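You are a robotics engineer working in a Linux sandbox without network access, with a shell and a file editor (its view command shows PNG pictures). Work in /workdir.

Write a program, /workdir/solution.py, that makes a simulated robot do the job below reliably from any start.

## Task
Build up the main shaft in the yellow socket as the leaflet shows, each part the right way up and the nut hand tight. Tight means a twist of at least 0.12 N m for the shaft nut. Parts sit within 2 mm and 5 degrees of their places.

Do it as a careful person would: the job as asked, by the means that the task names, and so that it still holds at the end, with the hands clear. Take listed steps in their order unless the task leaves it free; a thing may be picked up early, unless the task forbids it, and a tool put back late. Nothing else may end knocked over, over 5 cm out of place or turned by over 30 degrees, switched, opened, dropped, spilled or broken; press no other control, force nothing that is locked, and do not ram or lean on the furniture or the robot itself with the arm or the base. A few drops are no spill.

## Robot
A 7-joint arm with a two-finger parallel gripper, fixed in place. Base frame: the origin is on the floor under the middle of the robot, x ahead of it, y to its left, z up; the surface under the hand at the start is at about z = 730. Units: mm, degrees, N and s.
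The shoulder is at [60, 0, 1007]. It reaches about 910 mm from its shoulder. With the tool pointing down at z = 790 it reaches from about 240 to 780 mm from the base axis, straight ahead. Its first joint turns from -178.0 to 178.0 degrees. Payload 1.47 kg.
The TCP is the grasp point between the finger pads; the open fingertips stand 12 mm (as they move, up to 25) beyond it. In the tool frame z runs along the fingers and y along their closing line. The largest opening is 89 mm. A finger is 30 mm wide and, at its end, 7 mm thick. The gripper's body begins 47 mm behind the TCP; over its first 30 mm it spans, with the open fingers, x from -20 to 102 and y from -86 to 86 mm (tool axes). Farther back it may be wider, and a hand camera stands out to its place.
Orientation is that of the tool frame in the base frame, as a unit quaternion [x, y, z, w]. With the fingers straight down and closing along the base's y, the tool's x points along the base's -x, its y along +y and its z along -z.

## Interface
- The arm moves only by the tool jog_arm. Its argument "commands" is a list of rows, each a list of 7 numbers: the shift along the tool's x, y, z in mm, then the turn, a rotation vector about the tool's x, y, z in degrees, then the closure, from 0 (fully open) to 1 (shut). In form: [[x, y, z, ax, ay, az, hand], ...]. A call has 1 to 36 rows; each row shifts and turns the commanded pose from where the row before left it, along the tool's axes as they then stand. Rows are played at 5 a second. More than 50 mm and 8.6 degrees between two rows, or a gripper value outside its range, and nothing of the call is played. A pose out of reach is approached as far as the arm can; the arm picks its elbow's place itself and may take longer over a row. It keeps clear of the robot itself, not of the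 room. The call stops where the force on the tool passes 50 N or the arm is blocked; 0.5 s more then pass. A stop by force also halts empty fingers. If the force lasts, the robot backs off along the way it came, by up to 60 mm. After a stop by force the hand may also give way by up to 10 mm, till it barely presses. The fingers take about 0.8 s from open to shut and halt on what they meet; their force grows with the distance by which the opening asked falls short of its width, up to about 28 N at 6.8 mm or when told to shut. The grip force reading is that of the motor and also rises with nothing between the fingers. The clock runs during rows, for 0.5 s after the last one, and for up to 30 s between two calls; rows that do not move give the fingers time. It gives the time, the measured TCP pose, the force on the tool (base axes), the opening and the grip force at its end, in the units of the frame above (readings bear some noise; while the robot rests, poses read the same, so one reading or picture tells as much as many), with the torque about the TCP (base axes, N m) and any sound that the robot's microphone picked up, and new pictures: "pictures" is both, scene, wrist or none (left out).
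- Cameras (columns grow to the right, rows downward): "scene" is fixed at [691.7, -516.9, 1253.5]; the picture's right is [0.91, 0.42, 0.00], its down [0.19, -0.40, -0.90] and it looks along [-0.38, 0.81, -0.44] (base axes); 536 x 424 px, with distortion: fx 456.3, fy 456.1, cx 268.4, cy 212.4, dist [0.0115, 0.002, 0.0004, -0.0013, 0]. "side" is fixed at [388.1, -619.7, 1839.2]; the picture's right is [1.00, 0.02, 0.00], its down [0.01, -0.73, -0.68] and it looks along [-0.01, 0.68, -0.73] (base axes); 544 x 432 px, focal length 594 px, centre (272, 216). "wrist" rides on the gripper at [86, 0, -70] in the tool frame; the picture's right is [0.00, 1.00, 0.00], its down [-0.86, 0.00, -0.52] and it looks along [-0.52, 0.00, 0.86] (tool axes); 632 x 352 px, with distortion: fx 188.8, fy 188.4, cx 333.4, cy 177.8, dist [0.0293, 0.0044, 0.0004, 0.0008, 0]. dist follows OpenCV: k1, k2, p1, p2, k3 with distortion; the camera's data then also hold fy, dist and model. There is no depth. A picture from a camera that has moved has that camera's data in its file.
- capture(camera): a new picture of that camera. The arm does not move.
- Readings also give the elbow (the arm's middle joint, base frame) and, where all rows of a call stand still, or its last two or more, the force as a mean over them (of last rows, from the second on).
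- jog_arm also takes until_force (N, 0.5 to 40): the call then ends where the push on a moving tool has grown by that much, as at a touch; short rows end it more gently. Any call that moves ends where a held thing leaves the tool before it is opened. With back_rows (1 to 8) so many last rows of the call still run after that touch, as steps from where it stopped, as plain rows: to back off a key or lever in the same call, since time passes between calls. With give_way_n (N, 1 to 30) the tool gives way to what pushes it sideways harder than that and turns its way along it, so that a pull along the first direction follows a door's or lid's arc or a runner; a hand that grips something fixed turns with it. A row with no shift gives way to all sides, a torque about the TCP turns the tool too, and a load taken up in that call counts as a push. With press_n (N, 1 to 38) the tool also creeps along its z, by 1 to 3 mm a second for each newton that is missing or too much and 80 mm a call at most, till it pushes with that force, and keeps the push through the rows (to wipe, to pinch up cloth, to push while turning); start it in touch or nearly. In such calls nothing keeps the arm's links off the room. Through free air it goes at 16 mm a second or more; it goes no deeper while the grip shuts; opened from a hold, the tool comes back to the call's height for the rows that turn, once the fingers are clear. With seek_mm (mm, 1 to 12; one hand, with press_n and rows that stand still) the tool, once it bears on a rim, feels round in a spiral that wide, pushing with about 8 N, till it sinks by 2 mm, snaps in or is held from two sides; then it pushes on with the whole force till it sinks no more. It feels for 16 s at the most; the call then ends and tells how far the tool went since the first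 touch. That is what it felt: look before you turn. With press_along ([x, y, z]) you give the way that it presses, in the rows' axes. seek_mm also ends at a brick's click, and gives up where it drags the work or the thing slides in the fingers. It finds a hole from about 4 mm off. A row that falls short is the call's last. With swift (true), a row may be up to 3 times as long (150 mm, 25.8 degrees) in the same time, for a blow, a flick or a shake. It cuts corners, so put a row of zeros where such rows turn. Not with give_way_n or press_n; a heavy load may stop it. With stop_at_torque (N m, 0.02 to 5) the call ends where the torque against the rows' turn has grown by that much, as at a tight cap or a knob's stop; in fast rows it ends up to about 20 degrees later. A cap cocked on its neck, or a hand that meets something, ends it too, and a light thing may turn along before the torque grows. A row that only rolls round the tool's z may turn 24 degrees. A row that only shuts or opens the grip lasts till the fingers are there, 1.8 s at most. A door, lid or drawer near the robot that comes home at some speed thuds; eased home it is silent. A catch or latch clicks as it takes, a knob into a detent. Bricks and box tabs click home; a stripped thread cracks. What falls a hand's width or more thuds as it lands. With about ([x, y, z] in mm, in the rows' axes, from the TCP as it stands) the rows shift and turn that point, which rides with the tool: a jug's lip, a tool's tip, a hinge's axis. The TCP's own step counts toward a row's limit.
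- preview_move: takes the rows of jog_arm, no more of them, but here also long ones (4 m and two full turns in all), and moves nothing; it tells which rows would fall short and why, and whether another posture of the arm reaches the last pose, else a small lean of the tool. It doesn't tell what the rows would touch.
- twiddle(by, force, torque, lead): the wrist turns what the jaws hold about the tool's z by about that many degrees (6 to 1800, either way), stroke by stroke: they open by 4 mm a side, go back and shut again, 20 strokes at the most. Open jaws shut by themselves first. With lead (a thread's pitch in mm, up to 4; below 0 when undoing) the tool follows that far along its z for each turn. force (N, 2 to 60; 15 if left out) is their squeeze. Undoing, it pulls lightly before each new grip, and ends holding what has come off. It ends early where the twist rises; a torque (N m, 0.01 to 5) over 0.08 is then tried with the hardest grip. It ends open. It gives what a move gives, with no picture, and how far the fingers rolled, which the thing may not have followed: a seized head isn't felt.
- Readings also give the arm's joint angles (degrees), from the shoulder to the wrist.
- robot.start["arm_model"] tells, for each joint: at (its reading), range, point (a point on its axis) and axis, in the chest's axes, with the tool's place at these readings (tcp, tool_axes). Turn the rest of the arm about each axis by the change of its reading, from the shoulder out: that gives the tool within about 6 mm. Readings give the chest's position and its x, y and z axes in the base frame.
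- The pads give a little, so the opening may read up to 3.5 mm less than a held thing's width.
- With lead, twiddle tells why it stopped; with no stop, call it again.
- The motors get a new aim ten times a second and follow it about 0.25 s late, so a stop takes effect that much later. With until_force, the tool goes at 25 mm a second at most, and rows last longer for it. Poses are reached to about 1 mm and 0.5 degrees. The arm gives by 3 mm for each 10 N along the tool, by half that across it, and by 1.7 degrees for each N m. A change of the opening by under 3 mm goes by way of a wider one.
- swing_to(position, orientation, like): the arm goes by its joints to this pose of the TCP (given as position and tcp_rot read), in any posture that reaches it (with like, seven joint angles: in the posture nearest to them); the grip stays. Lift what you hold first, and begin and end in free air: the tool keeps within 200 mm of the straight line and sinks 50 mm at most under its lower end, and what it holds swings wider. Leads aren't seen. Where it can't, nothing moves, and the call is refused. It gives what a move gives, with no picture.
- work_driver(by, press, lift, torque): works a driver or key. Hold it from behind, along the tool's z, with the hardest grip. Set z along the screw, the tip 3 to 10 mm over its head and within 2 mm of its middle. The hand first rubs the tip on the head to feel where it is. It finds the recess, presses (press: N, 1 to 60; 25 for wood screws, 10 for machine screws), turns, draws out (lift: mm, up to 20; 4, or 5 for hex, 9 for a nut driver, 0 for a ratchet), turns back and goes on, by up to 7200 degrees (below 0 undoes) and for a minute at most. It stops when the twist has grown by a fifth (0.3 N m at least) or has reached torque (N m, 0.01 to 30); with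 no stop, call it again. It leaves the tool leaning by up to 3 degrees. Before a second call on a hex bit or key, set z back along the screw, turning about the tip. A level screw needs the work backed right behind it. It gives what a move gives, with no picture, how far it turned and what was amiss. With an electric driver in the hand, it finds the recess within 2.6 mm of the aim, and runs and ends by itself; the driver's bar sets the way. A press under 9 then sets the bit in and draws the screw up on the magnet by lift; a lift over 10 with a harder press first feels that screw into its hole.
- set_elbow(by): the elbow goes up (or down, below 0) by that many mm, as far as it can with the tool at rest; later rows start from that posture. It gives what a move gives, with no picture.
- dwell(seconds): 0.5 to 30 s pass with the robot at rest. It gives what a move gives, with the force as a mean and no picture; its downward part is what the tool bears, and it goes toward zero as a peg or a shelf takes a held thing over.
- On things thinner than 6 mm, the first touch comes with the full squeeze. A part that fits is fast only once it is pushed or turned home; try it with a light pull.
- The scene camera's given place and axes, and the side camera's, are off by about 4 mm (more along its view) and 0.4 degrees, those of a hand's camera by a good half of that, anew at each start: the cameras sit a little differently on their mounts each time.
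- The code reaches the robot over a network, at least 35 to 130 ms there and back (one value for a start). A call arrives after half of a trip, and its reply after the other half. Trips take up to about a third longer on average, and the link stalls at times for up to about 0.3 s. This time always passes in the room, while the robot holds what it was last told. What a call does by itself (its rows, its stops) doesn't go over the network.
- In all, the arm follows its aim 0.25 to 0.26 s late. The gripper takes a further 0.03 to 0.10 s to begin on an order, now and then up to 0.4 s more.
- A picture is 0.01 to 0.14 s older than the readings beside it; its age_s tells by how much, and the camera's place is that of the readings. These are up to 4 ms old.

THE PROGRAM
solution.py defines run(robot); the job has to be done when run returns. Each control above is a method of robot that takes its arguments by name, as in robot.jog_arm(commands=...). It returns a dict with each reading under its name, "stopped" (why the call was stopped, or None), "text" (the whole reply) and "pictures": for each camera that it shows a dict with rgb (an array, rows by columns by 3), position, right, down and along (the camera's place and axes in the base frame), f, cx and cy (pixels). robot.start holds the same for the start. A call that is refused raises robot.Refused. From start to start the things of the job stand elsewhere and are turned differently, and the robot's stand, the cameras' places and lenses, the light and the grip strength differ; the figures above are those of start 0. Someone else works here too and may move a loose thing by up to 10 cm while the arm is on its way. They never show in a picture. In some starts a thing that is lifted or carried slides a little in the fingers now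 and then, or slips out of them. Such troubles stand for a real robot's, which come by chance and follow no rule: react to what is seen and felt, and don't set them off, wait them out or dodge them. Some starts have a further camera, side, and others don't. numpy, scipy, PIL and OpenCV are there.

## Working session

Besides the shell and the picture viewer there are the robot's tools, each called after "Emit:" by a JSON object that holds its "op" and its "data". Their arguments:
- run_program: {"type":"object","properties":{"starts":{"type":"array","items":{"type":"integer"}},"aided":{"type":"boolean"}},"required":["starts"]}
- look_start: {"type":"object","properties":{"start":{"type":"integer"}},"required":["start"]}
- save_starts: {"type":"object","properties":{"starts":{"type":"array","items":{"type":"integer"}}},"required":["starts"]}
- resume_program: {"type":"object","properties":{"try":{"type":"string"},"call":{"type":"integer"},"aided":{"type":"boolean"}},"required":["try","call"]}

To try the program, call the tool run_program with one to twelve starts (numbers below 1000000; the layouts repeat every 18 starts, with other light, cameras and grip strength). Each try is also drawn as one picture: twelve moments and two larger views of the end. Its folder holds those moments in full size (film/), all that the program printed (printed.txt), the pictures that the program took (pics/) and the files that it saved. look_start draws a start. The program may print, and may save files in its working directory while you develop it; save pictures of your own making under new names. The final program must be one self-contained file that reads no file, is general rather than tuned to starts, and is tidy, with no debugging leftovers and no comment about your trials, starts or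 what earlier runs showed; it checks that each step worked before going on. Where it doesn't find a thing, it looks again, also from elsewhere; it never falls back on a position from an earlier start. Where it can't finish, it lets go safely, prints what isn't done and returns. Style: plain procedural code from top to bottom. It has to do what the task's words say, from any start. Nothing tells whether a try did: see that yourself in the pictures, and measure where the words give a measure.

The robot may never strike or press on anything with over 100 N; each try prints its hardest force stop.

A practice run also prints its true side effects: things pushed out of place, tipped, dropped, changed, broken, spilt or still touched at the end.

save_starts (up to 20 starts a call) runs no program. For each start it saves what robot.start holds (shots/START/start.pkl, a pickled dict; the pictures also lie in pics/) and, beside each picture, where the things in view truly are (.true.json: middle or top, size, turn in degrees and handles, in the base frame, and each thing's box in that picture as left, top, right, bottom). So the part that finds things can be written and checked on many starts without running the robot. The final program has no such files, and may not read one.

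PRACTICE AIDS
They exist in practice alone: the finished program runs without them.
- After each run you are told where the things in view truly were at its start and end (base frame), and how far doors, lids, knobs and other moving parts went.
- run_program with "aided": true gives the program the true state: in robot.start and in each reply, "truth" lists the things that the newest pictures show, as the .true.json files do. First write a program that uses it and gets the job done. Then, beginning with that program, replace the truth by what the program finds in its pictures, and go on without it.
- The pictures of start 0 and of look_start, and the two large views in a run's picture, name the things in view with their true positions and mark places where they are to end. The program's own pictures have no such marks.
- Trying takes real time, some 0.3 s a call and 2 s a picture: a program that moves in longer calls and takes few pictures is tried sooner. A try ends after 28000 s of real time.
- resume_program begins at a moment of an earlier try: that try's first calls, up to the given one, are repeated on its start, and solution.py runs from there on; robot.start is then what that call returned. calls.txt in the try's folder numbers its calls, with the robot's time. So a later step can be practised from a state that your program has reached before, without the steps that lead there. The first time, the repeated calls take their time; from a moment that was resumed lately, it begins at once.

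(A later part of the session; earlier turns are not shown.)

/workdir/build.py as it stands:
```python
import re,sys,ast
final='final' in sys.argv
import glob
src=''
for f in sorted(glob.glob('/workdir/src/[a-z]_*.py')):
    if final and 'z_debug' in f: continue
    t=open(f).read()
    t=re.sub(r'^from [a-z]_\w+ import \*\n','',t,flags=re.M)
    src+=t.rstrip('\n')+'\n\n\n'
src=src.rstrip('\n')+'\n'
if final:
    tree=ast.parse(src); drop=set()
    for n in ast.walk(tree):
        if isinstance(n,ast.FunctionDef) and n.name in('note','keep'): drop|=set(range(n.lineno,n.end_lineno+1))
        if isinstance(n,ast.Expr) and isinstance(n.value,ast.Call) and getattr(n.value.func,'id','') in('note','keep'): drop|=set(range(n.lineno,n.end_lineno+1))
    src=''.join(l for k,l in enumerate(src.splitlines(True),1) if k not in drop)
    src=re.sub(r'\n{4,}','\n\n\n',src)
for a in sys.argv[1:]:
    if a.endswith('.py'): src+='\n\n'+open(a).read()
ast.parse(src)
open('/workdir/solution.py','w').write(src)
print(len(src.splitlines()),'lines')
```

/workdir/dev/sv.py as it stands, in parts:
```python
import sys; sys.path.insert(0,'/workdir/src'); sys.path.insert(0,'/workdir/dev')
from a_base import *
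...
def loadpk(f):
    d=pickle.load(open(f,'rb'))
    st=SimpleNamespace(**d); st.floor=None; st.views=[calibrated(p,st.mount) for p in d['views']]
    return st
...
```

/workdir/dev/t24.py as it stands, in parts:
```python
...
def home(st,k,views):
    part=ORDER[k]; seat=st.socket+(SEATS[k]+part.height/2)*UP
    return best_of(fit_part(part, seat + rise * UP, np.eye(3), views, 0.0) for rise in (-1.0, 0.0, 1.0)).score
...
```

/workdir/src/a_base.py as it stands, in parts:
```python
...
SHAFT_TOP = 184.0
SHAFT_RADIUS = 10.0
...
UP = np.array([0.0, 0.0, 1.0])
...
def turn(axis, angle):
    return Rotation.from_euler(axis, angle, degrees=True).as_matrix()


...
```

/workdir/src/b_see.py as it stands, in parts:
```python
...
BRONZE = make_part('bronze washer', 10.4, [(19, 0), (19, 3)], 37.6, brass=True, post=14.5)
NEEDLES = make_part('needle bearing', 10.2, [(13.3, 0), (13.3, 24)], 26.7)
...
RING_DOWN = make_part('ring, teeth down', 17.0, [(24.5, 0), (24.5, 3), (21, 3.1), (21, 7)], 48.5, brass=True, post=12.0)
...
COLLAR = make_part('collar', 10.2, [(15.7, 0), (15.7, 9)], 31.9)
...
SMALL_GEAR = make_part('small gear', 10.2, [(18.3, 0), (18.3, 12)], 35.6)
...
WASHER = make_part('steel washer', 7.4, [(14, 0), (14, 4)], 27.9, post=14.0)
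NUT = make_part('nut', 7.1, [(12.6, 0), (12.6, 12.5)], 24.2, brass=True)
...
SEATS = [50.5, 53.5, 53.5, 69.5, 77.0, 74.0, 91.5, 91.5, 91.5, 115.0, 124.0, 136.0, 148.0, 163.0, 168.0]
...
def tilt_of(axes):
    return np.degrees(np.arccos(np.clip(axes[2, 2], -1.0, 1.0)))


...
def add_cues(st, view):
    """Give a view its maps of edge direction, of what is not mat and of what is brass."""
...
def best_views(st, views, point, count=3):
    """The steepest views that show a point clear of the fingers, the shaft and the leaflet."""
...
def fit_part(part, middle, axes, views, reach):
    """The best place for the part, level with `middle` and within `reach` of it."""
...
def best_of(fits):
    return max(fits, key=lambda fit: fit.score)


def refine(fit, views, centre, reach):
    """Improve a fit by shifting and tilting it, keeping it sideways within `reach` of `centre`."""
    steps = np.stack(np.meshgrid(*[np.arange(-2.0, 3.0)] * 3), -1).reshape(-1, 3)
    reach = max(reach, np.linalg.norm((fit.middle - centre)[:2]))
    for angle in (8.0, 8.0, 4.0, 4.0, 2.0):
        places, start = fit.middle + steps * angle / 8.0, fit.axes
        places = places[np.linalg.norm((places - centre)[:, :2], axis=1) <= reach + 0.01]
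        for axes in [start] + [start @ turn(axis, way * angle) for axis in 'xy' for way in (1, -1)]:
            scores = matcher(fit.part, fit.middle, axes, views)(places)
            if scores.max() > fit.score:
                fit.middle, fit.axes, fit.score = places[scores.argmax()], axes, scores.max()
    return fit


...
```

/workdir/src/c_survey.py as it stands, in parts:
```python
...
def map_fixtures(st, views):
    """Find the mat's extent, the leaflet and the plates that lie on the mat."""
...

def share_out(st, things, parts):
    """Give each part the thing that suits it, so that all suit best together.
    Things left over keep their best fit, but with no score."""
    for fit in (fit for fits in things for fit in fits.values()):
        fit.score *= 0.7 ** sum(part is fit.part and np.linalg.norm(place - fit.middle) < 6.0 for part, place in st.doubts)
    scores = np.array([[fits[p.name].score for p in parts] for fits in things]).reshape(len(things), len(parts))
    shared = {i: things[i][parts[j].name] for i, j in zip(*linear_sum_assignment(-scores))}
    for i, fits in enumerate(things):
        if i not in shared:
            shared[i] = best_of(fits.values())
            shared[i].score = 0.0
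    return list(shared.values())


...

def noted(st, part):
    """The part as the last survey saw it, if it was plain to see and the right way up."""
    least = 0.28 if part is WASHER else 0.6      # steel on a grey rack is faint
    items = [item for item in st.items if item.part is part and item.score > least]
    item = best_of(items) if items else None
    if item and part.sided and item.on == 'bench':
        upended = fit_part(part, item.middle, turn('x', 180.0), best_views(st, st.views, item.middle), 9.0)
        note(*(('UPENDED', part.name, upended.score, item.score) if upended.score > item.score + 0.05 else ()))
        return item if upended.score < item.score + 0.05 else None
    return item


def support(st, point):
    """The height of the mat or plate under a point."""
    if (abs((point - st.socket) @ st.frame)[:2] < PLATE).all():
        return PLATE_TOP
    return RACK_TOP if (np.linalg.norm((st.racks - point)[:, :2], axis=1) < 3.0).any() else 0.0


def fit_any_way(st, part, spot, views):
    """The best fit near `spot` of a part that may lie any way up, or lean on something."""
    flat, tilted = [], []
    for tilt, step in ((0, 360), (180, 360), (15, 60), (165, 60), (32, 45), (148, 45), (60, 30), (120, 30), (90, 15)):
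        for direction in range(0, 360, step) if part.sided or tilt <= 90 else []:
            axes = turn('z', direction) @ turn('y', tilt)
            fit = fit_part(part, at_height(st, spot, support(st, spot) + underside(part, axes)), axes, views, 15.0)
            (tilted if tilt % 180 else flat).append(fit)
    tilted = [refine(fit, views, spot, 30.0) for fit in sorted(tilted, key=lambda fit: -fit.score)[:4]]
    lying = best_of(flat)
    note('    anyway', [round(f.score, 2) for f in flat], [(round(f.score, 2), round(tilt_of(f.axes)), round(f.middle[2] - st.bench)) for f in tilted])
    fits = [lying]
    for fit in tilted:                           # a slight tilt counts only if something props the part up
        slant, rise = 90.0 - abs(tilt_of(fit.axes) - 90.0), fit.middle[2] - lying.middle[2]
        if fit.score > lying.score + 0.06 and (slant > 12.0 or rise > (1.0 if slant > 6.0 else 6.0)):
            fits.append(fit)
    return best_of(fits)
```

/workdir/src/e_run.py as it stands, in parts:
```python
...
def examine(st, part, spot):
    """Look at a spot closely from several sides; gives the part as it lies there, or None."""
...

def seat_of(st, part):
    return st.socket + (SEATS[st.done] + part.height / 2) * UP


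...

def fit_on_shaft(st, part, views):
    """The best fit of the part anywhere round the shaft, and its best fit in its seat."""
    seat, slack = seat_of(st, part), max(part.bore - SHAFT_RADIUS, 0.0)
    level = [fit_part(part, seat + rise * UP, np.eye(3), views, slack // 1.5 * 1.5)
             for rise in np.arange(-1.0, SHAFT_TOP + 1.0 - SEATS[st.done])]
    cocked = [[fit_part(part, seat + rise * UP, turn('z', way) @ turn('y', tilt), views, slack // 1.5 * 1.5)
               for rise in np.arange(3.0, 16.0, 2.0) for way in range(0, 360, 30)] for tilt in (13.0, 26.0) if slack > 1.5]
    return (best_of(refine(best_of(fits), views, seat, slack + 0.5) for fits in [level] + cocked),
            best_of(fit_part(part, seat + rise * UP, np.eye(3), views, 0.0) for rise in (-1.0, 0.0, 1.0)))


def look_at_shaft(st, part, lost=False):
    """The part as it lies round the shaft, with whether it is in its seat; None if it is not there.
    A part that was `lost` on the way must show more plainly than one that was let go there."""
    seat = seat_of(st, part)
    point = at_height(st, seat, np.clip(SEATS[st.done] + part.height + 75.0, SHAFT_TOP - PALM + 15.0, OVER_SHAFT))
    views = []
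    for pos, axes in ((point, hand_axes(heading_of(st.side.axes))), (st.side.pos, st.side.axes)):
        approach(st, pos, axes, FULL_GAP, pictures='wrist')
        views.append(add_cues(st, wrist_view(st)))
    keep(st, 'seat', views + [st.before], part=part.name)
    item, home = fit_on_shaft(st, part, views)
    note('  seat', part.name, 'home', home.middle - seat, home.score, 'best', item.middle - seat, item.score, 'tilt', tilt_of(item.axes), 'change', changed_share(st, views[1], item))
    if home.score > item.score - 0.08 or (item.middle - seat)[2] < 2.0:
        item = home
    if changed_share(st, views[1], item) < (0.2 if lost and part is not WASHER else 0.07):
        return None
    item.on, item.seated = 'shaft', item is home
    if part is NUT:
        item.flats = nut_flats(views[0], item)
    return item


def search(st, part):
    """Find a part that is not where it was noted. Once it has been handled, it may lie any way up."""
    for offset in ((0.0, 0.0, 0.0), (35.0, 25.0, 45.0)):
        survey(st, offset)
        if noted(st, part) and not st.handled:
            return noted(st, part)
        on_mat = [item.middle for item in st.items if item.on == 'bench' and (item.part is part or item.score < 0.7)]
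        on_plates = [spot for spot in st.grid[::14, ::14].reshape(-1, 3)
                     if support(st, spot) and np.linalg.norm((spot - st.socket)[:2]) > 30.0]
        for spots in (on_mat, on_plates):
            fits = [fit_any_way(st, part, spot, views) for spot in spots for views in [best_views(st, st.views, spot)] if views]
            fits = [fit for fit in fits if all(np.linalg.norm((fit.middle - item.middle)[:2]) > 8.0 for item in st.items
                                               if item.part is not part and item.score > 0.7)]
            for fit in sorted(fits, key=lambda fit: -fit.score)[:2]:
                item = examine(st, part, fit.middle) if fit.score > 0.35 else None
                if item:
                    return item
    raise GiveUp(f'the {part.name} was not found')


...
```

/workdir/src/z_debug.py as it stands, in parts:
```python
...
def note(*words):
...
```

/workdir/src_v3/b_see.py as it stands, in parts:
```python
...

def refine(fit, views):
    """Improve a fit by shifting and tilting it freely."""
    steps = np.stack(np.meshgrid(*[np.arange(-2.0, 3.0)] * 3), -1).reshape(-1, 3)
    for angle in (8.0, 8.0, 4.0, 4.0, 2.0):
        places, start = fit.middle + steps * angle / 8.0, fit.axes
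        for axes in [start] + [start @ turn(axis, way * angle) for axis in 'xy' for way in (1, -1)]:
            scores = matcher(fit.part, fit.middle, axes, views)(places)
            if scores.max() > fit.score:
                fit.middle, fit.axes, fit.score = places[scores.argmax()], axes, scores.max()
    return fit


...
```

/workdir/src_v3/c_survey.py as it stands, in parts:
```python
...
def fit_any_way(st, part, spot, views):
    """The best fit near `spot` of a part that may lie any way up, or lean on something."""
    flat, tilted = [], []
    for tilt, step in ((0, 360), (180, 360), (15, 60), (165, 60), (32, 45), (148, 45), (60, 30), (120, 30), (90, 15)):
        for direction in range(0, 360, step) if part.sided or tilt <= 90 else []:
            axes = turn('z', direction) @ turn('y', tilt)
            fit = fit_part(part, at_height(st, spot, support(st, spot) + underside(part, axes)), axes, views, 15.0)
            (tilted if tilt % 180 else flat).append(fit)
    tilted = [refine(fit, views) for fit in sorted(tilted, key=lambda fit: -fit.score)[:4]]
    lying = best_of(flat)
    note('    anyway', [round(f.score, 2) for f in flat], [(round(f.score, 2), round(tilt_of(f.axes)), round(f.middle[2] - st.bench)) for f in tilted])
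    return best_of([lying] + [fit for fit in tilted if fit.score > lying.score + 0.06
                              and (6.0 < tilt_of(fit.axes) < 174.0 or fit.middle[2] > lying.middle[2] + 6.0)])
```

```bash
cd /workdir; python3 - <<'E'
import sys; sys.path.insert(0,'/workdir/dev'); from ed import *
cut('b','def refine(fit, views, centre','        for axes in [start]','''def refine(fit, views):
    """Improve a fit by shifting and tilting it freely."""
    steps = np.stack(np.meshgrid(*[np.arange(-2.0, 3.0)] * 3), -1).reshape(-1, 3)
    for angle in (8.0, 8.0, 4.0, 4.0, 2.0):
        places, start = fit.middle + steps * angle / 8.0, fit.axes
''')
sub('c','refine(fit, views, spot, 30.0) for','refine(fit, views) for')
cut('e','def fit_on_shaft(','def look_at_shaft(','''def fit_on_shaft(st, part, views):
    """The best fit of the part anywhere round the shaft, and its best fit in its seat."""
    seat, slack = seat_of(st, part), max(part.bore - SHAFT_RADIUS, 0.0) // 1.5 * 1.5
    level = [fit_part(part, seat + rise * UP, np.eye(3), views, slack)
             for rise in np.arange(-1.0, SHAFT_TOP + 1.0 - SEATS[st.done])]
    cocked = [[fit_part(part, seat + rise * UP, turn('z', way) @ turn('y', tilt), views, slack)
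               for rise in np.arange(3.0, 16.0, 2.0) for way in range(0, 360, 30)] for tilt in (13.0, 26.0) if slack]
    return (best_of(refine(best_of(fits), views) for fits in [level] + cocked),
            best_of(fit_part(part, seat + rise * UP, np.eye(3), views, 0.0) for rise in (-1.0, 0.0, 1.0)))


''')
sub('e','''    if home.score > item.score - 0.08 or (item.middle - seat)[2] < 2.0:
''','''    if item.score - home.score < 0.08 + 0.01 * min(st.regrips, 4) or (item.middle - seat)[2] < 1.3 + 0.1 * part.height:
''')
# noted -> examine directly
cut('c','def noted(st, part):','def support','')
sub('e','def seat_of(st, part):','''def noted(st, part):
    """The part as the last survey saw it, if it was plain to see. One that may be upside down is examined."""
    least = 0.28 if part is WASHER else 0.6      # steel on a grey rack is faint
    items = [item for item in st.items if item.part is part and item.score > least]
    item = best_of(items) if items else None
    if item and part.sided and item.on == 'bench':
        upended = fit_part(part, item.middle, turn('x', 180.0), best_views(st, st.views, item.middle), 9.0)
        if upended.score > item.score + 0.05:
            note('UPENDED', part.name, upended.score, item.score)
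            return examine(st, part, item.middle)
    return item


def seat_of(st, part):''')
sub('e','''        if noted(st, part) and not st.handled:
            return noted(st, part)
''','''        item = None if st.handled else noted(st, part)
        if item:
            return item
''')
sub('e','''            for fit in sorted(fits, key=lambda fit: -fit.score)[:2]:
''','''            for fit in sorted(fits, key=lambda fit: -fit.score * credit(st, fit))[:2]:
''')
sub('c','''def share_out(st, things, parts):''','''def credit(st, fit):
    """How far a sighting is still believed, after the grips that came to nothing there."""
    return 0.7 ** sum(part is fit.part and np.linalg.norm(place - fit.middle) < 6.0 for part, place in st.doubts)


def share_out(st, things, parts):''')
sub('c','''        fit.score *= 0.7 ** sum(part is fit.part and np.linalg.norm(place - fit.middle) < 6.0 for part, place in st.doubts)
''','''        fit.score *= credit(st, fit)
''')
sub('c','''    flat, tilted = [], []
    for tilt, step in ((0, 360), (180, 360), (15, 60), (165, 60), (32, 45), (148, 45), (60, 30), (120, 30), (90, 15)):
''','''    flat, tilted = [], []
    ways = [(0, 360), (180, 360), (15, 60), (165, 60), (32, 45), (148, 45)]
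    if part.height > 8.0 or len(views) > 3:      # seen edge on, a thin part matches any straight edge
        ways += [(60, 30), (120, 30), (90, 15)]
    for tilt, step in ways:
''')
E
python3 build.py; cd dev; cat > t40.py <<'E'
from sv import *
from e_run import *
import time
s0=loadpk('../runs/030_start39/000_survey.pkl'); V=[add_cues(s0,v) for v in s0.views]; map_fixtures(s0,V)
st=loadpk('../runs/030_start39/033_survey.pkl')
for k in 'floor grid racks leaflet mat rack_cells'.split(): setattr(st,k,getattr(s0,k))
st.views=[add_cues(st,v) for v in st.views]
on_plates = [spot for spot in st.grid[::14, ::14].reshape(-1, 3) if support(st, spot) and np.linalg.norm((spot - st.socket)[:2]) > 30.0]
for part in (WASHER,BRONZE,RING_DOWN,COLLAR,NEEDLES,SMALL_GEAR,NUT):
    t=time.time()
    fits=[fit_any_way(st, part, spot, views) for spot in on_plates for views in [best_views(st, st.views, spot)] if views]
    print(part.name,len(fits),round(time.time()-t),[(round(float(f.score),2),round(tilt_of(f.axes)),((f.middle-st.socket)@st.frame).round().tolist()) for f in sorted(fits,key=lambda f:-f.score)[:4]])
E
python3 t40.py; rm -f log.txt
```

```text
1395 lines
Still running in the background as job /tmp/bash_jobs.1000/87297567d908 (pid 7249).
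```

```bash
cat /tmp/bash_jobs.1000/87297567d908/stdout; cat /tmp/bash_jobs.1000/87297567d908/rc; cd /workdir; ls; wc -l src/*
```

```text
1395 lines
build.py
dev
pics
runs
shots
solution.py
src
src_v1
src_v2
src_v3
start0
      0 src/__pycache__
    429 src/a_base.py
    202 src/b_see.py
    156 src/c_survey.py
    174 src/d_job.py
    404 src/e_run.py
     25 src/z_debug.py
   1390 totalcat: /tmp/bash_jobs.1000/87297567d908/rc: No such file or directory
wc: src/__pycache__: Is a directory
```

```bash
cd /workdir; cat build.py; cat src/a_base.py
```

```text
import re,sys,ast
final='final' in sys.argv
import glob
src=''
for f in sorted(glob.glob('/workdir/src/[a-z]_*.py')):
    if final and 'z_debug' in f: continue
    t=open(f).read()
    t=re.sub(r'^from [a-z]_\w+ import \*\n','',t,flags=re.M)
    src+=t.rstrip('\n')+'\n\n\n'
src=src.rstrip('\n')+'\n'
if final:
    tree=ast.parse(src); drop=set()
    for n in ast.walk(tree):
        if isinstance(n,ast.FunctionDef) and n.name in('note','keep'): drop|=set(range(n.lineno,n.end_lineno+1))
        if isinstance(n,ast.Expr) and isinstance(n.value,ast.Call) and getattr(n.value.func,'id','') in('note','keep'): drop|=set(range(n.lineno,n.end_lineno+1))
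    src=''.join(l for k,l in enumerate(src.splitlines(True),1) if k not in drop)
    src=re.sub(r'\n{4,}','\n\n\n',src)
for a in sys.argv[1:]:
    if a.endswith('.py'): src+='\n\n'+open(a).read()
ast.parse(src)
open('/workdir/solution.py','w').write(src)
print(len(src.splitlines()),'lines')
"""Build up the main shaft in the yellow socket, in the order of the leaflet."""
from types import SimpleNamespace

import cv2
import numpy as np
from scipy import ndimage
from scipy.optimize import least_squares, linear_sum_assignment
from scipy.spatial.transform import Rotation
from z_debug import *

# Lengths are in mm and angles in degrees. Heights count from the bench top.
BENCH_GUESS = 730.0
SHAFT_TOP = 184.0
SHAFT_RADIUS = 10.0
THREAD_START = 177.5            # where the nut's underside comes to rest before it is turned
PITCH = 1.5
HAND_TIGHT = 0.25               # N m
PLATE = (55.0, 50.0)            # half length and half depth of the yellow plate
PLATE_TOP = 8.0
RACK_TOP = 5.0
SCREWS = np.array([[44.0, 39.0], [44.0, -39.0], [-44.0, 39.0], [-44.0, -39.0]])
SCREW_HEIGHT = 9.0
OVER_SHAFT = SHAFT_TOP + 45.0   # a TCP height at which hand and part clear the shaft
OVER_ALL = 310.0                # and one at which they clear the leaflet too
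HIGH_REACH = 660.0              # from the shoulder, with the hand at those heights
LEAFLET = (420.0, 300.0)
LEAFLET_LEAN = 30.0
FULL_GAP = 88.8
LOOK_BACK = 85.0                # from how far before the grip a part is looked at
WRIST = (76.0, 247.0)           # from the wrist's centre to the TCP, across and along the tool
ARM = (298.0, 351.0)            # from the shoulder to the elbow, and on to the wrist's centre
PALM = 47.0
CAMERA = np.array([86.0, 0.0, -70.0])
FREE_ROWS = 198                 # the fingers never reach above this row of a wrist picture
WRIST_RANGE = 160.0
PAST_SHAFT = (42, 35)           # leans at which the shaft passes beside the palm
UP = np.array([0.0, 0.0, 1.0])


class GiveUp(Exception):
    """The job cannot be finished."""


# ---------------------------------------------------------------- moving the arm

def turn(axis, angle):
    return Rotation.from_euler(axis, angle, degrees=True).as_matrix()


def wrap(angle):
    return (angle + 180.0) % 360.0 - 180.0


def angle_between(axes, other):
    return np.degrees(np.arccos(np.clip(((axes * other).sum() - 1.0) / 2.0, -1.0, 1.0)))


def hand_axes(heading, lean=0.0):
    """Fingers down, the camera looking along `heading`; `lean` points the fingers that way."""
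    return turn('z', heading) @ turn('y', 180.0 - lean)


def heading_of(axes):
    return np.degrees(np.arctan2(-axes[0, 1], axes[1, 1]))


def lean_of(axes):
    return np.degrees(np.arctan2(-axes[2, 0], -axes[2, 2]))


def bearing(st, point):
    return np.degrees(np.arctan2(point[1] - st.shoulder[1], point[0] - st.shoulder[0]))


def bench_direction(st):
    return np.degrees(np.arctan2(st.frame[1, 0], st.frame[0, 0]))


def fingertip(gap):
    """How far the fingertips stand beyond the TCP: the fingers swing on 55 mm links."""
    return np.sqrt(55.0 ** 2 - (gap / 2 - 9.0) ** 2) - 30.0


def at_height(st, point, height):
    return np.array([point[0], point[1], st.bench + height])


def take_readings(st, reply, restart=False):
    """Keep the readings, and keep our copy of the commanded pose in step with them."""
    st.reply = reply
    st.pos = np.array(reply['position'], float)
    st.axes = Rotation.from_quat(reply['tcp_rot']).as_matrix()
    st.gap = reply['finger_gap']
    if abs(lean_of(st.axes)) < 5.0:
        st.wrist_zero = reply['joint angles'][6] - bearing(st, st.pos) + heading_of(st.axes)
    if restart:
        st.aim, st.aim_axes = st.pos.copy(), st.axes
        return
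    twist = Rotation.from_matrix(st.axes @ st.aim_axes.T).as_rotvec()
    astray = np.linalg.norm(st.pos - st.aim) > 8.0 or np.linalg.norm(twist) > 0.06
    share = 1.0 if astray or reply['stopped'] else 0.2
    st.aim = st.aim + share * (st.pos - st.aim)
    st.aim_axes = Rotation.from_rotvec(share * twist).as_matrix() @ st.aim_axes


def play(st, rows, end=None, **options):
    """Play rows; True if they all ran. `end` is the pose that they lead to."""
    for first in range(0, len(rows), 36):
        last = first + 36 >= len(rows)
        chosen = options if last else {k: v for k, v in options.items() if k != 'pictures'}
        reply = st.robot.jog_arm(commands=rows[first:first + 36], **chosen)
        if reply['stopped']:
            break
    if end is not None:
        st.aim, st.aim_axes = end
    take_readings(st, reply)
    return not reply['stopped']


def rows_through(st, poses, step, twist_step):
    """Rows that lead through (position, axes) poses in straight lines."""
    pos, axes, rows = st.aim, st.aim_axes, []
    for goal, goal_axes in poses:
        twist = Rotation.from_matrix(axes.T @ goal_axes).as_rotvec(degrees=True)
        count = int(np.ceil(max(np.linalg.norm(goal - pos) / step, np.linalg.norm(twist) / twist_step) - 1e-6))
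        for _ in range(count):
            rows.append([*(axes.T @ (goal - pos) / count).tolist(), *(twist / count).tolist(), st.closure])
            axes = axes @ Rotation.from_rotvec(twist / count, degrees=True).as_matrix()
        pos = goal
    return rows or [[0.0] * 6 + [st.closure]]


def move(st, poses, step=45.0, rest=0, **options):
    """Go through the poses; True if the hand got to the last."""
    rows = rows_through(st, poses, step, 8.4) + [[0.0] * 6 + [st.closure]] * rest
    pos, axes = poses[-1]
    return (play(st, rows, (pos, axes), **options) and np.linalg.norm(st.pos - pos) < 8.0
            and angle_between(st.axes, axes) < 4.0)


def within_reach(st, poses):
    reply = st.robot.preview_move(commands=rows_through(st, poses, 1000.0, 90.0))
    note('  preview', reply['text'])
    return 'would fall short' not in reply


def feel_way(st, goal):
    """Go gently to `goal`, or up to whatever is in the way."""
    short, gap = np.inf, st.gap
    while not move(st, [(goal, st.aim_axes)], step=4.0, rest=1, until_force=4.0) and abs(st.gap - gap) < 6.0:
        before, short = short, np.linalg.norm(st.pos - goal)
        if short < 2.0 or short > before - 1.0:
            break


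def trust_readings(st):
    """A long way ends a few millimetres off; let the next move make up for that."""
    st.aim = (st.aim + 2.0 * st.pos) / 3.0


def shift(st, by, **options):
    return move(st, [(st.aim + by, st.aim_axes)], **options)


def set_gap(st, gap):
    """Choose the opening for the rows to come."""
    st.closure = float(np.clip(1.0 - gap / FULL_GAP, 0.0, 1.0))


def work_fingers(st, gap, **options):
    set_gap(st, gap)
    return play(st, [[0.0] * 6 + [st.closure]] * 2, **options)


def raise_elbow(st):
    """The elbow wanders sideways as the hand goes about; bring it back up."""
    if abs(st.reply['joint angles'][2]) > 25.0:
        take_readings(st, st.robot.set_elbow(by=300.0))


def wrist_angle(st, point, heading):
    """The angle that the last joint will have with the hand upright over `point` at this heading."""
    return wrap(st.wrist_zero + bearing(st, point) - heading)


def way_to(st, point, heading, start=None):
    """Upright poses that lead straight to `point`, rolling the way round that the last joint allows."""
    start = st.aim if start is None else start
    start_heading = heading_of(st.aim_axes)
    carried = wrap(bearing(st, point) - bearing(st, start))
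    roll = wrist_angle(st, start, start_heading) + carried - wrist_angle(st, point, heading)
    shares = np.linspace(0.0, 1.0, int(abs(roll) // 60) + 2)
    return [(start + s * (point - start), hand_axes(start_heading + s * roll)) for s in shares]


def in_high_reach(st, point):
    out = (point - st.shoulder) * [1, 1, 0]
    return point - out * max(0.0, 1.0 - HIGH_REACH / np.linalg.norm(out))


def way_out(st, pos, axes):
    """From a pose among the things on the bench: back along the tool's z, then up to travel."""
    rise = max(st.bench + OVER_SHAFT + max(abs(lean_of(axes)) - 30.0, 0.0) - pos[2], 0.0)
    back = pos - min(rise / -axes[2, 2], 120.0) * axes[:, 2]
    return [(back, axes), (np.array([back[0], back[1], pos[2] + rise]), axes)]


def travel(st, point, axes):
    """Poses that take the hand up, upright across in front of the leaflet, and down to this pose."""
    def in_front(p):
        return in_high_reach(st, p - st.frame[:, 1] * max((p - st.socket) @ st.frame[:, 1] - 100.0, 0.0))

    out, into = way_out(st, st.aim, st.aim_axes), way_out(st, point, axes)[::-1]
    start, end = in_front(out[-1][0]), in_front(into[0][0])
    across = way_to(st, end, heading_of(axes), start)
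    return out + [(start, st.aim_axes)] + across + [(end, axes)] + into + [(point, axes)]


def approach(st, pos, axes, gap=None, **options):
    """Back out, open to `gap` and travel to a pose; True if the hand got there."""
    out = way_out(st, st.aim, st.aim_axes)
    if out[-1][0][2] > st.aim[2] + 15.0:
        move(st, out)
    if gap:
        set_gap(st, gap)
    raise_elbow(st)
    there = move(st, travel(st, pos, axes))
    if there or (not st.reply['stopped'] and np.linalg.norm(st.pos - pos) < 25.0):
        trust_readings(st)
        there = move(st, [(pos, axes)], rest=1, **options)
    note('    joints', st.reply['joint angles'], 'err', st.pos - pos, 'froll', globals().get('forearm_roll', lambda *a: 0)(st, pos, axes), 'bearing', round(bearing(st, st.pos)), 'heading', round(heading_of(axes)), 'lean', round(lean_of(axes)), 'zero', round(wrap(st.wrist_zero)))
    note(*(() if there else ('  approach failed', st.pos - pos, st.reply['text'])))
    return there


# ---------------------------------------------------------------- pictures

def calibrated(picture, mount=np.zeros(6)):
    """A picture with its camera's pose, corrected by the error of its mount."""
    left, _, right = np.linalg.svd([picture['right'], picture['down'], picture['along']])
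    axes = left @ right
    return SimpleNamespace(
        raw=picture, rgb=np.asarray(picture['rgb'], np.float32),
        pos=np.asarray(picture['position']) + mount[:3] @ axes,
        axes=Rotation.from_rotvec(mount[3:], degrees=True).as_matrix().T @ axes,
        focal=np.array([picture['f'], picture.get('fy', picture['f'])]),
        centre=np.array([picture['cx'], picture['cy']]),
        dist=np.asarray(picture.get('dist', np.zeros(5))))


def wrist_view(st, fresh=False):
    """The wrist picture of the last reply, or a new one."""
    pictures = {} if fresh else st.reply.get('pictures', {})
    if 'wrist' not in pictures:
        pictures = st.robot.capture(camera='wrist')['pictures']
    return calibrated(pictures['wrist'], st.mount)


def project(view, points):
    seen = (points - view.pos) @ view.axes.T
    depth = np.maximum(seen[..., 2], 1e-3)
    x, y = np.clip(seen[..., 0] / depth, -4, 4), np.clip(seen[..., 1] / depth, -4, 4)
    k1, k2, p1, p2, k3 = view.dist
    r2 = x * x + y * y
    radial = 1 + r2 * (k1 + r2 * (k2 + r2 * k3))
    bent = np.stack([x * radial + 2 * p1 * x * y + p2 * (r2 + 2 * x * x),
                     y * radial + 2 * p2 * x * y + p1 * (r2 + 2 * y * y)], -1)
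    return bent * view.focal + view.centre


def sample(view, image, points, rows=None):
    """The image's values at a 2-D array of points in space, and which of them are in view."""
    pixels = project(view, points).astype(np.float32)
    u, v = pixels[..., 0], pixels[..., 1]
    seen = (u >= 0) & (u <= image.shape[1] - 1) & (v >= 0) & (v <= (rows or image.shape[0] - 1))
    return cv2.remap(image, u, v, cv2.INTER_LINEAR, borderMode=cv2.BORDER_REPLICATE), seen


def level_grid(centre, half, cell, axes=np.eye(3)):
    """A level grid of points round `centre`; columns run along the first axis."""
    a, b = np.meshgrid(np.arange(-half[0], half[0] + 1e-6, cell), np.arange(-half[1], half[1] + 1e-6, cell))
    return centre + a[..., None] * axes[:, 0] + b[..., None] * axes[:, 1]


def tint(rgb):
    """Log ratios of blue to red and of blue to green, which shadows hardly change."""
    logs = np.log(rgb + 8.0)
    return logs[..., 2:] - logs[..., :2]


def disc(radius):
    return cv2.getStructuringElement(cv2.MORPH_ELLIPSE, (2 * radius + 1, 2 * radius + 1))


# ---------------------------------------------------------------- the socket and the camera's mount

def find_plate(view, centre, half, cell, angles):
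    """The best match for a yellow plate on a blue mat: (score, centre, direction of its long side)."""
    def mean_over(image, grow):
        size = tuple(int((side + grow) / cell) * 2 + 1 for side in PLATE)
        return cv2.blur(image, size), size[0] * size[1]

    colour = cv2.GaussianBlur(tint(view.rgb), (0, 0), 0.7)
    yellow = (colour[..., 1] < -0.28) & (colour[..., 0] < colour[..., 1] + 0.15) & (colour[..., 0] > colour[..., 1] - 0.55)
    blue = (colour > 0.02).all(-1)
    marks = np.dstack([yellow, blue]).astype(np.float32)
    best = (-1.0, centre, 0.0)
    for angle in angles:
        grid = level_grid(centre, (half, half), cell, turn('z', angle))
        values, seen = sample(view, marks, grid)
        (inside, _), (near, near_area), (wide, wide_area) = (mean_over(values * seen[..., None], g) for g in (0, 4, 20))
        around = (wide * wide_area - near * near_area) / (wide_area - near_area)
        score = (inside[..., 0] - around[..., 0]) * np.minimum(around[..., 1] * 2.0, 1.0)
        peak = np.unravel_index(score.argmax(), score.shape)
        if score[peak] > best[0]:
            best = (score[peak], grid[peak], angle)
    return best


def spot_socket(st):
    """Roughly find the socket: in the first pictures, else from higher up with the wrist camera."""
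    centre = at_height(st, (350.0, 0.0), PLATE_TOP)
    pictures = list(st.robot.start['pictures'].values())
    for direction in (None, 45.0, 0.0, -45.0, 85.0):
        if direction is not None:
            point = at_height(st, st.shoulder + turn('z', direction)[:, 0] * 340.0, 400.0)
            move(st, way_to(st, point, direction - 180.0), rest=1, pictures='both')
            pictures = list(st.reply['pictures'].values())
        found = [find_plate(calibrated(p), centre, 700, 4.0, range(0, 90, 15)) for p in pictures]
        score, place, _ = max(found, key=lambda f: f[0])
        if score > 0.35:
            return place
    raise GiveUp('the yellow socket was not found')


def find_screws(view, centre, angle):
    """The pixels of those of the plate's screws that show with yellow all round them."""
    found = {}
    for k, screw in enumerate(SCREWS):
        spot = centre + turn('z', angle) @ [*screw, 0.0]
        for reach in (9.0, 7.5, 6.5, 6.5):
            grid = level_grid(spot, (9, 9), 0.25)
            rgb, seen = sample(view, view.rgb, grid)
            yellow = rgb[..., :2].mean(-1) - rgb[..., 2]
            away = np.linalg.norm(grid - spot, axis=-1)
            plain = max(np.percentile(yellow, 70), 1.0)
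            weight = np.clip(0.8 - yellow / plain, 0.0, 0.6) * (away < reach) * (yellow > -0.25 * plain) + 1e-9
            spot = (grid * weight[..., None]).sum((0, 1)) / weight.sum()
        rim = yellow[(away > 6.3) & (away < 7.3)]
        if seen.all() and rim.min() > 0.5 * plain and yellow[away < 2.5].mean() < 0.5 * plain:
            found[k] = project(view, spot)
    return found


def fit_mount(st, sightings, centre, angle, height_known):
    """Fit the camera's mount and the plate's pose to the screws seen; gives the misfit in pixels."""
    def misfit(x):
        screws = x[6:9] + np.c_[SCREWS, np.zeros(4)] @ turn('z', x[9]).T
        out = [x[:3] * 0.03, x[3:6] * 0.1, [(x[8] - centre[2]) * (10.0 if height_known else 0.001)]]
        for picture, pixels in sightings:
            view = calibrated(picture, x[:6])
            out += [project(view, screws[k]) - pixel for k, pixel in pixels.items()]
        return np.concatenate(out)

    fit = least_squares(misfit, np.r_[st.mount, centre, angle], loss='soft_l1', f_scale=0.3)
    st.mount = fit.x[:6]
    return fit.x[6:9], fit.x[9], np.median(abs(fit.fun[7:]))


def measure_socket(st, rough):
    """See the plate from all sides and touch the shaft's tip: this gives the socket's place,
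    the bench's height and the error of the wrist camera's mount."""
    set_gap(st, FULL_GAP)
    back = bearing(st, rough) - 180.0
    nearest = np.clip(wrist_angle(st, rough, heading_of(st.aim_axes)), -140.0, 140.0)
    side = 1.0 if nearest > 0 else -1.0
    high = at_height(st, st.aim, max(OVER_ALL, st.aim[2] - st.bench))
    move(st, way_to(st, at_height(st, rough, OVER_ALL), back - nearest, high))
    take_readings(st, st.robot.set_elbow(by=300.0))
    centre, angle, sightings = at_height(st, rough, SCREW_HEIGHT), None, []
    for roll, height, aside in ((140, OVER_ALL, 0), (140, OVER_SHAFT, 0), (50, OVER_SHAFT, 0), (0, OVER_SHAFT, 70),
                                (-50, OVER_SHAFT, 0), (-140, OVER_SHAFT, 0), (-140, OVER_SHAFT, -60)):
        heading = back - side * roll
        point = at_height(st, centre - aside * hand_axes(heading)[:, 0], height)
        move(st, way_to(st, point, heading), rest=1, pictures='wrist')
        view = wrist_view(st)
        angles = angle + np.arange(-3.0, 4.0, 1.5) if sightings else np.arange(0.0, 180.0, 3.0)
        _, seen_at, seen_angle = find_plate(view, centre, 140, 1.0, angles)
        pixels = max(find_screws(view, seen_at, seen_angle), find_screws(view, centre, seen_angle), key=len)
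        if len(pixels) >= 2:
            sightings.append((view.raw, pixels))
            centre, angle, _ = fit_mount(st, sightings, seen_at, seen_angle, False)
            st.bench = centre[2] - SCREW_HEIGHT
    if len(sightings) < 4:
        raise GiveUp('the socket could not be measured')

    set_gap(st, 0.0)
    move(st, [(at_height(st, centre, SHAFT_TOP + fingertip(0.0) + 24.0), st.aim_axes)], rest=4)
    if shift(st, -44.0 * UP, step=2.0, until_force=3.0):
        raise GiveUp('no shaft was felt in the socket')
    st.bench = st.pos[2] - fingertip(0.0) - SHAFT_TOP
    shift(st, 22.0 * UP)
    centre, angle, misfit = fit_mount(st, sightings, at_height(st, centre, SCREW_HEIGHT), angle, True)
    if misfit > 0.5:
        raise GiveUp('the wrist camera could not be calibrated')
    st.plate_pictures = [picture for picture, _ in sightings]
    st.socket = at_height(st, centre, 0.0)
    st.frame = turn('z', angle)                  # x to the right along the bench, y away from the robot
    if st.frame[:, 1] @ (st.socket - st.shoulder) < 0:
        st.frame = turn('z', angle + 180.0)


def sharpen_mount(st, picture):
    """Add a close picture of the plate to the others, and fit the mount and the socket anew."""
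    st.plate_pictures.append(picture)
    centre, angle = st.socket + SCREW_HEIGHT * UP, bench_direction(st)
    sightings = [(p, find_screws(calibrated(p, st.mount), centre, angle)) for p in st.plate_pictures]
    st.socket = at_height(st, fit_mount(st, sightings, centre, angle, True)[0], 0.0)
    note('mount', st.mount, st.socket, [len(s) for _, s in sightings])


def begin(robot):
    """What the program knows. `done` counts the parts in place; `doubts` and `blocked` list the
    sightings and the hand poses that came to nothing."""
    st = SimpleNamespace(robot=robot, bench=BENCH_GUESS, mount=np.zeros(6), closure=0.0, wrist_zero=180.0,
                         floor=None, items=[], held=None, done=0, doubts=[], blocked=[],
                         shoulder=np.array(robot.start['arm_model']['point'][0]) + robot.start['chest position'])
    take_readings(st, robot.start, restart=True)
    return st
```

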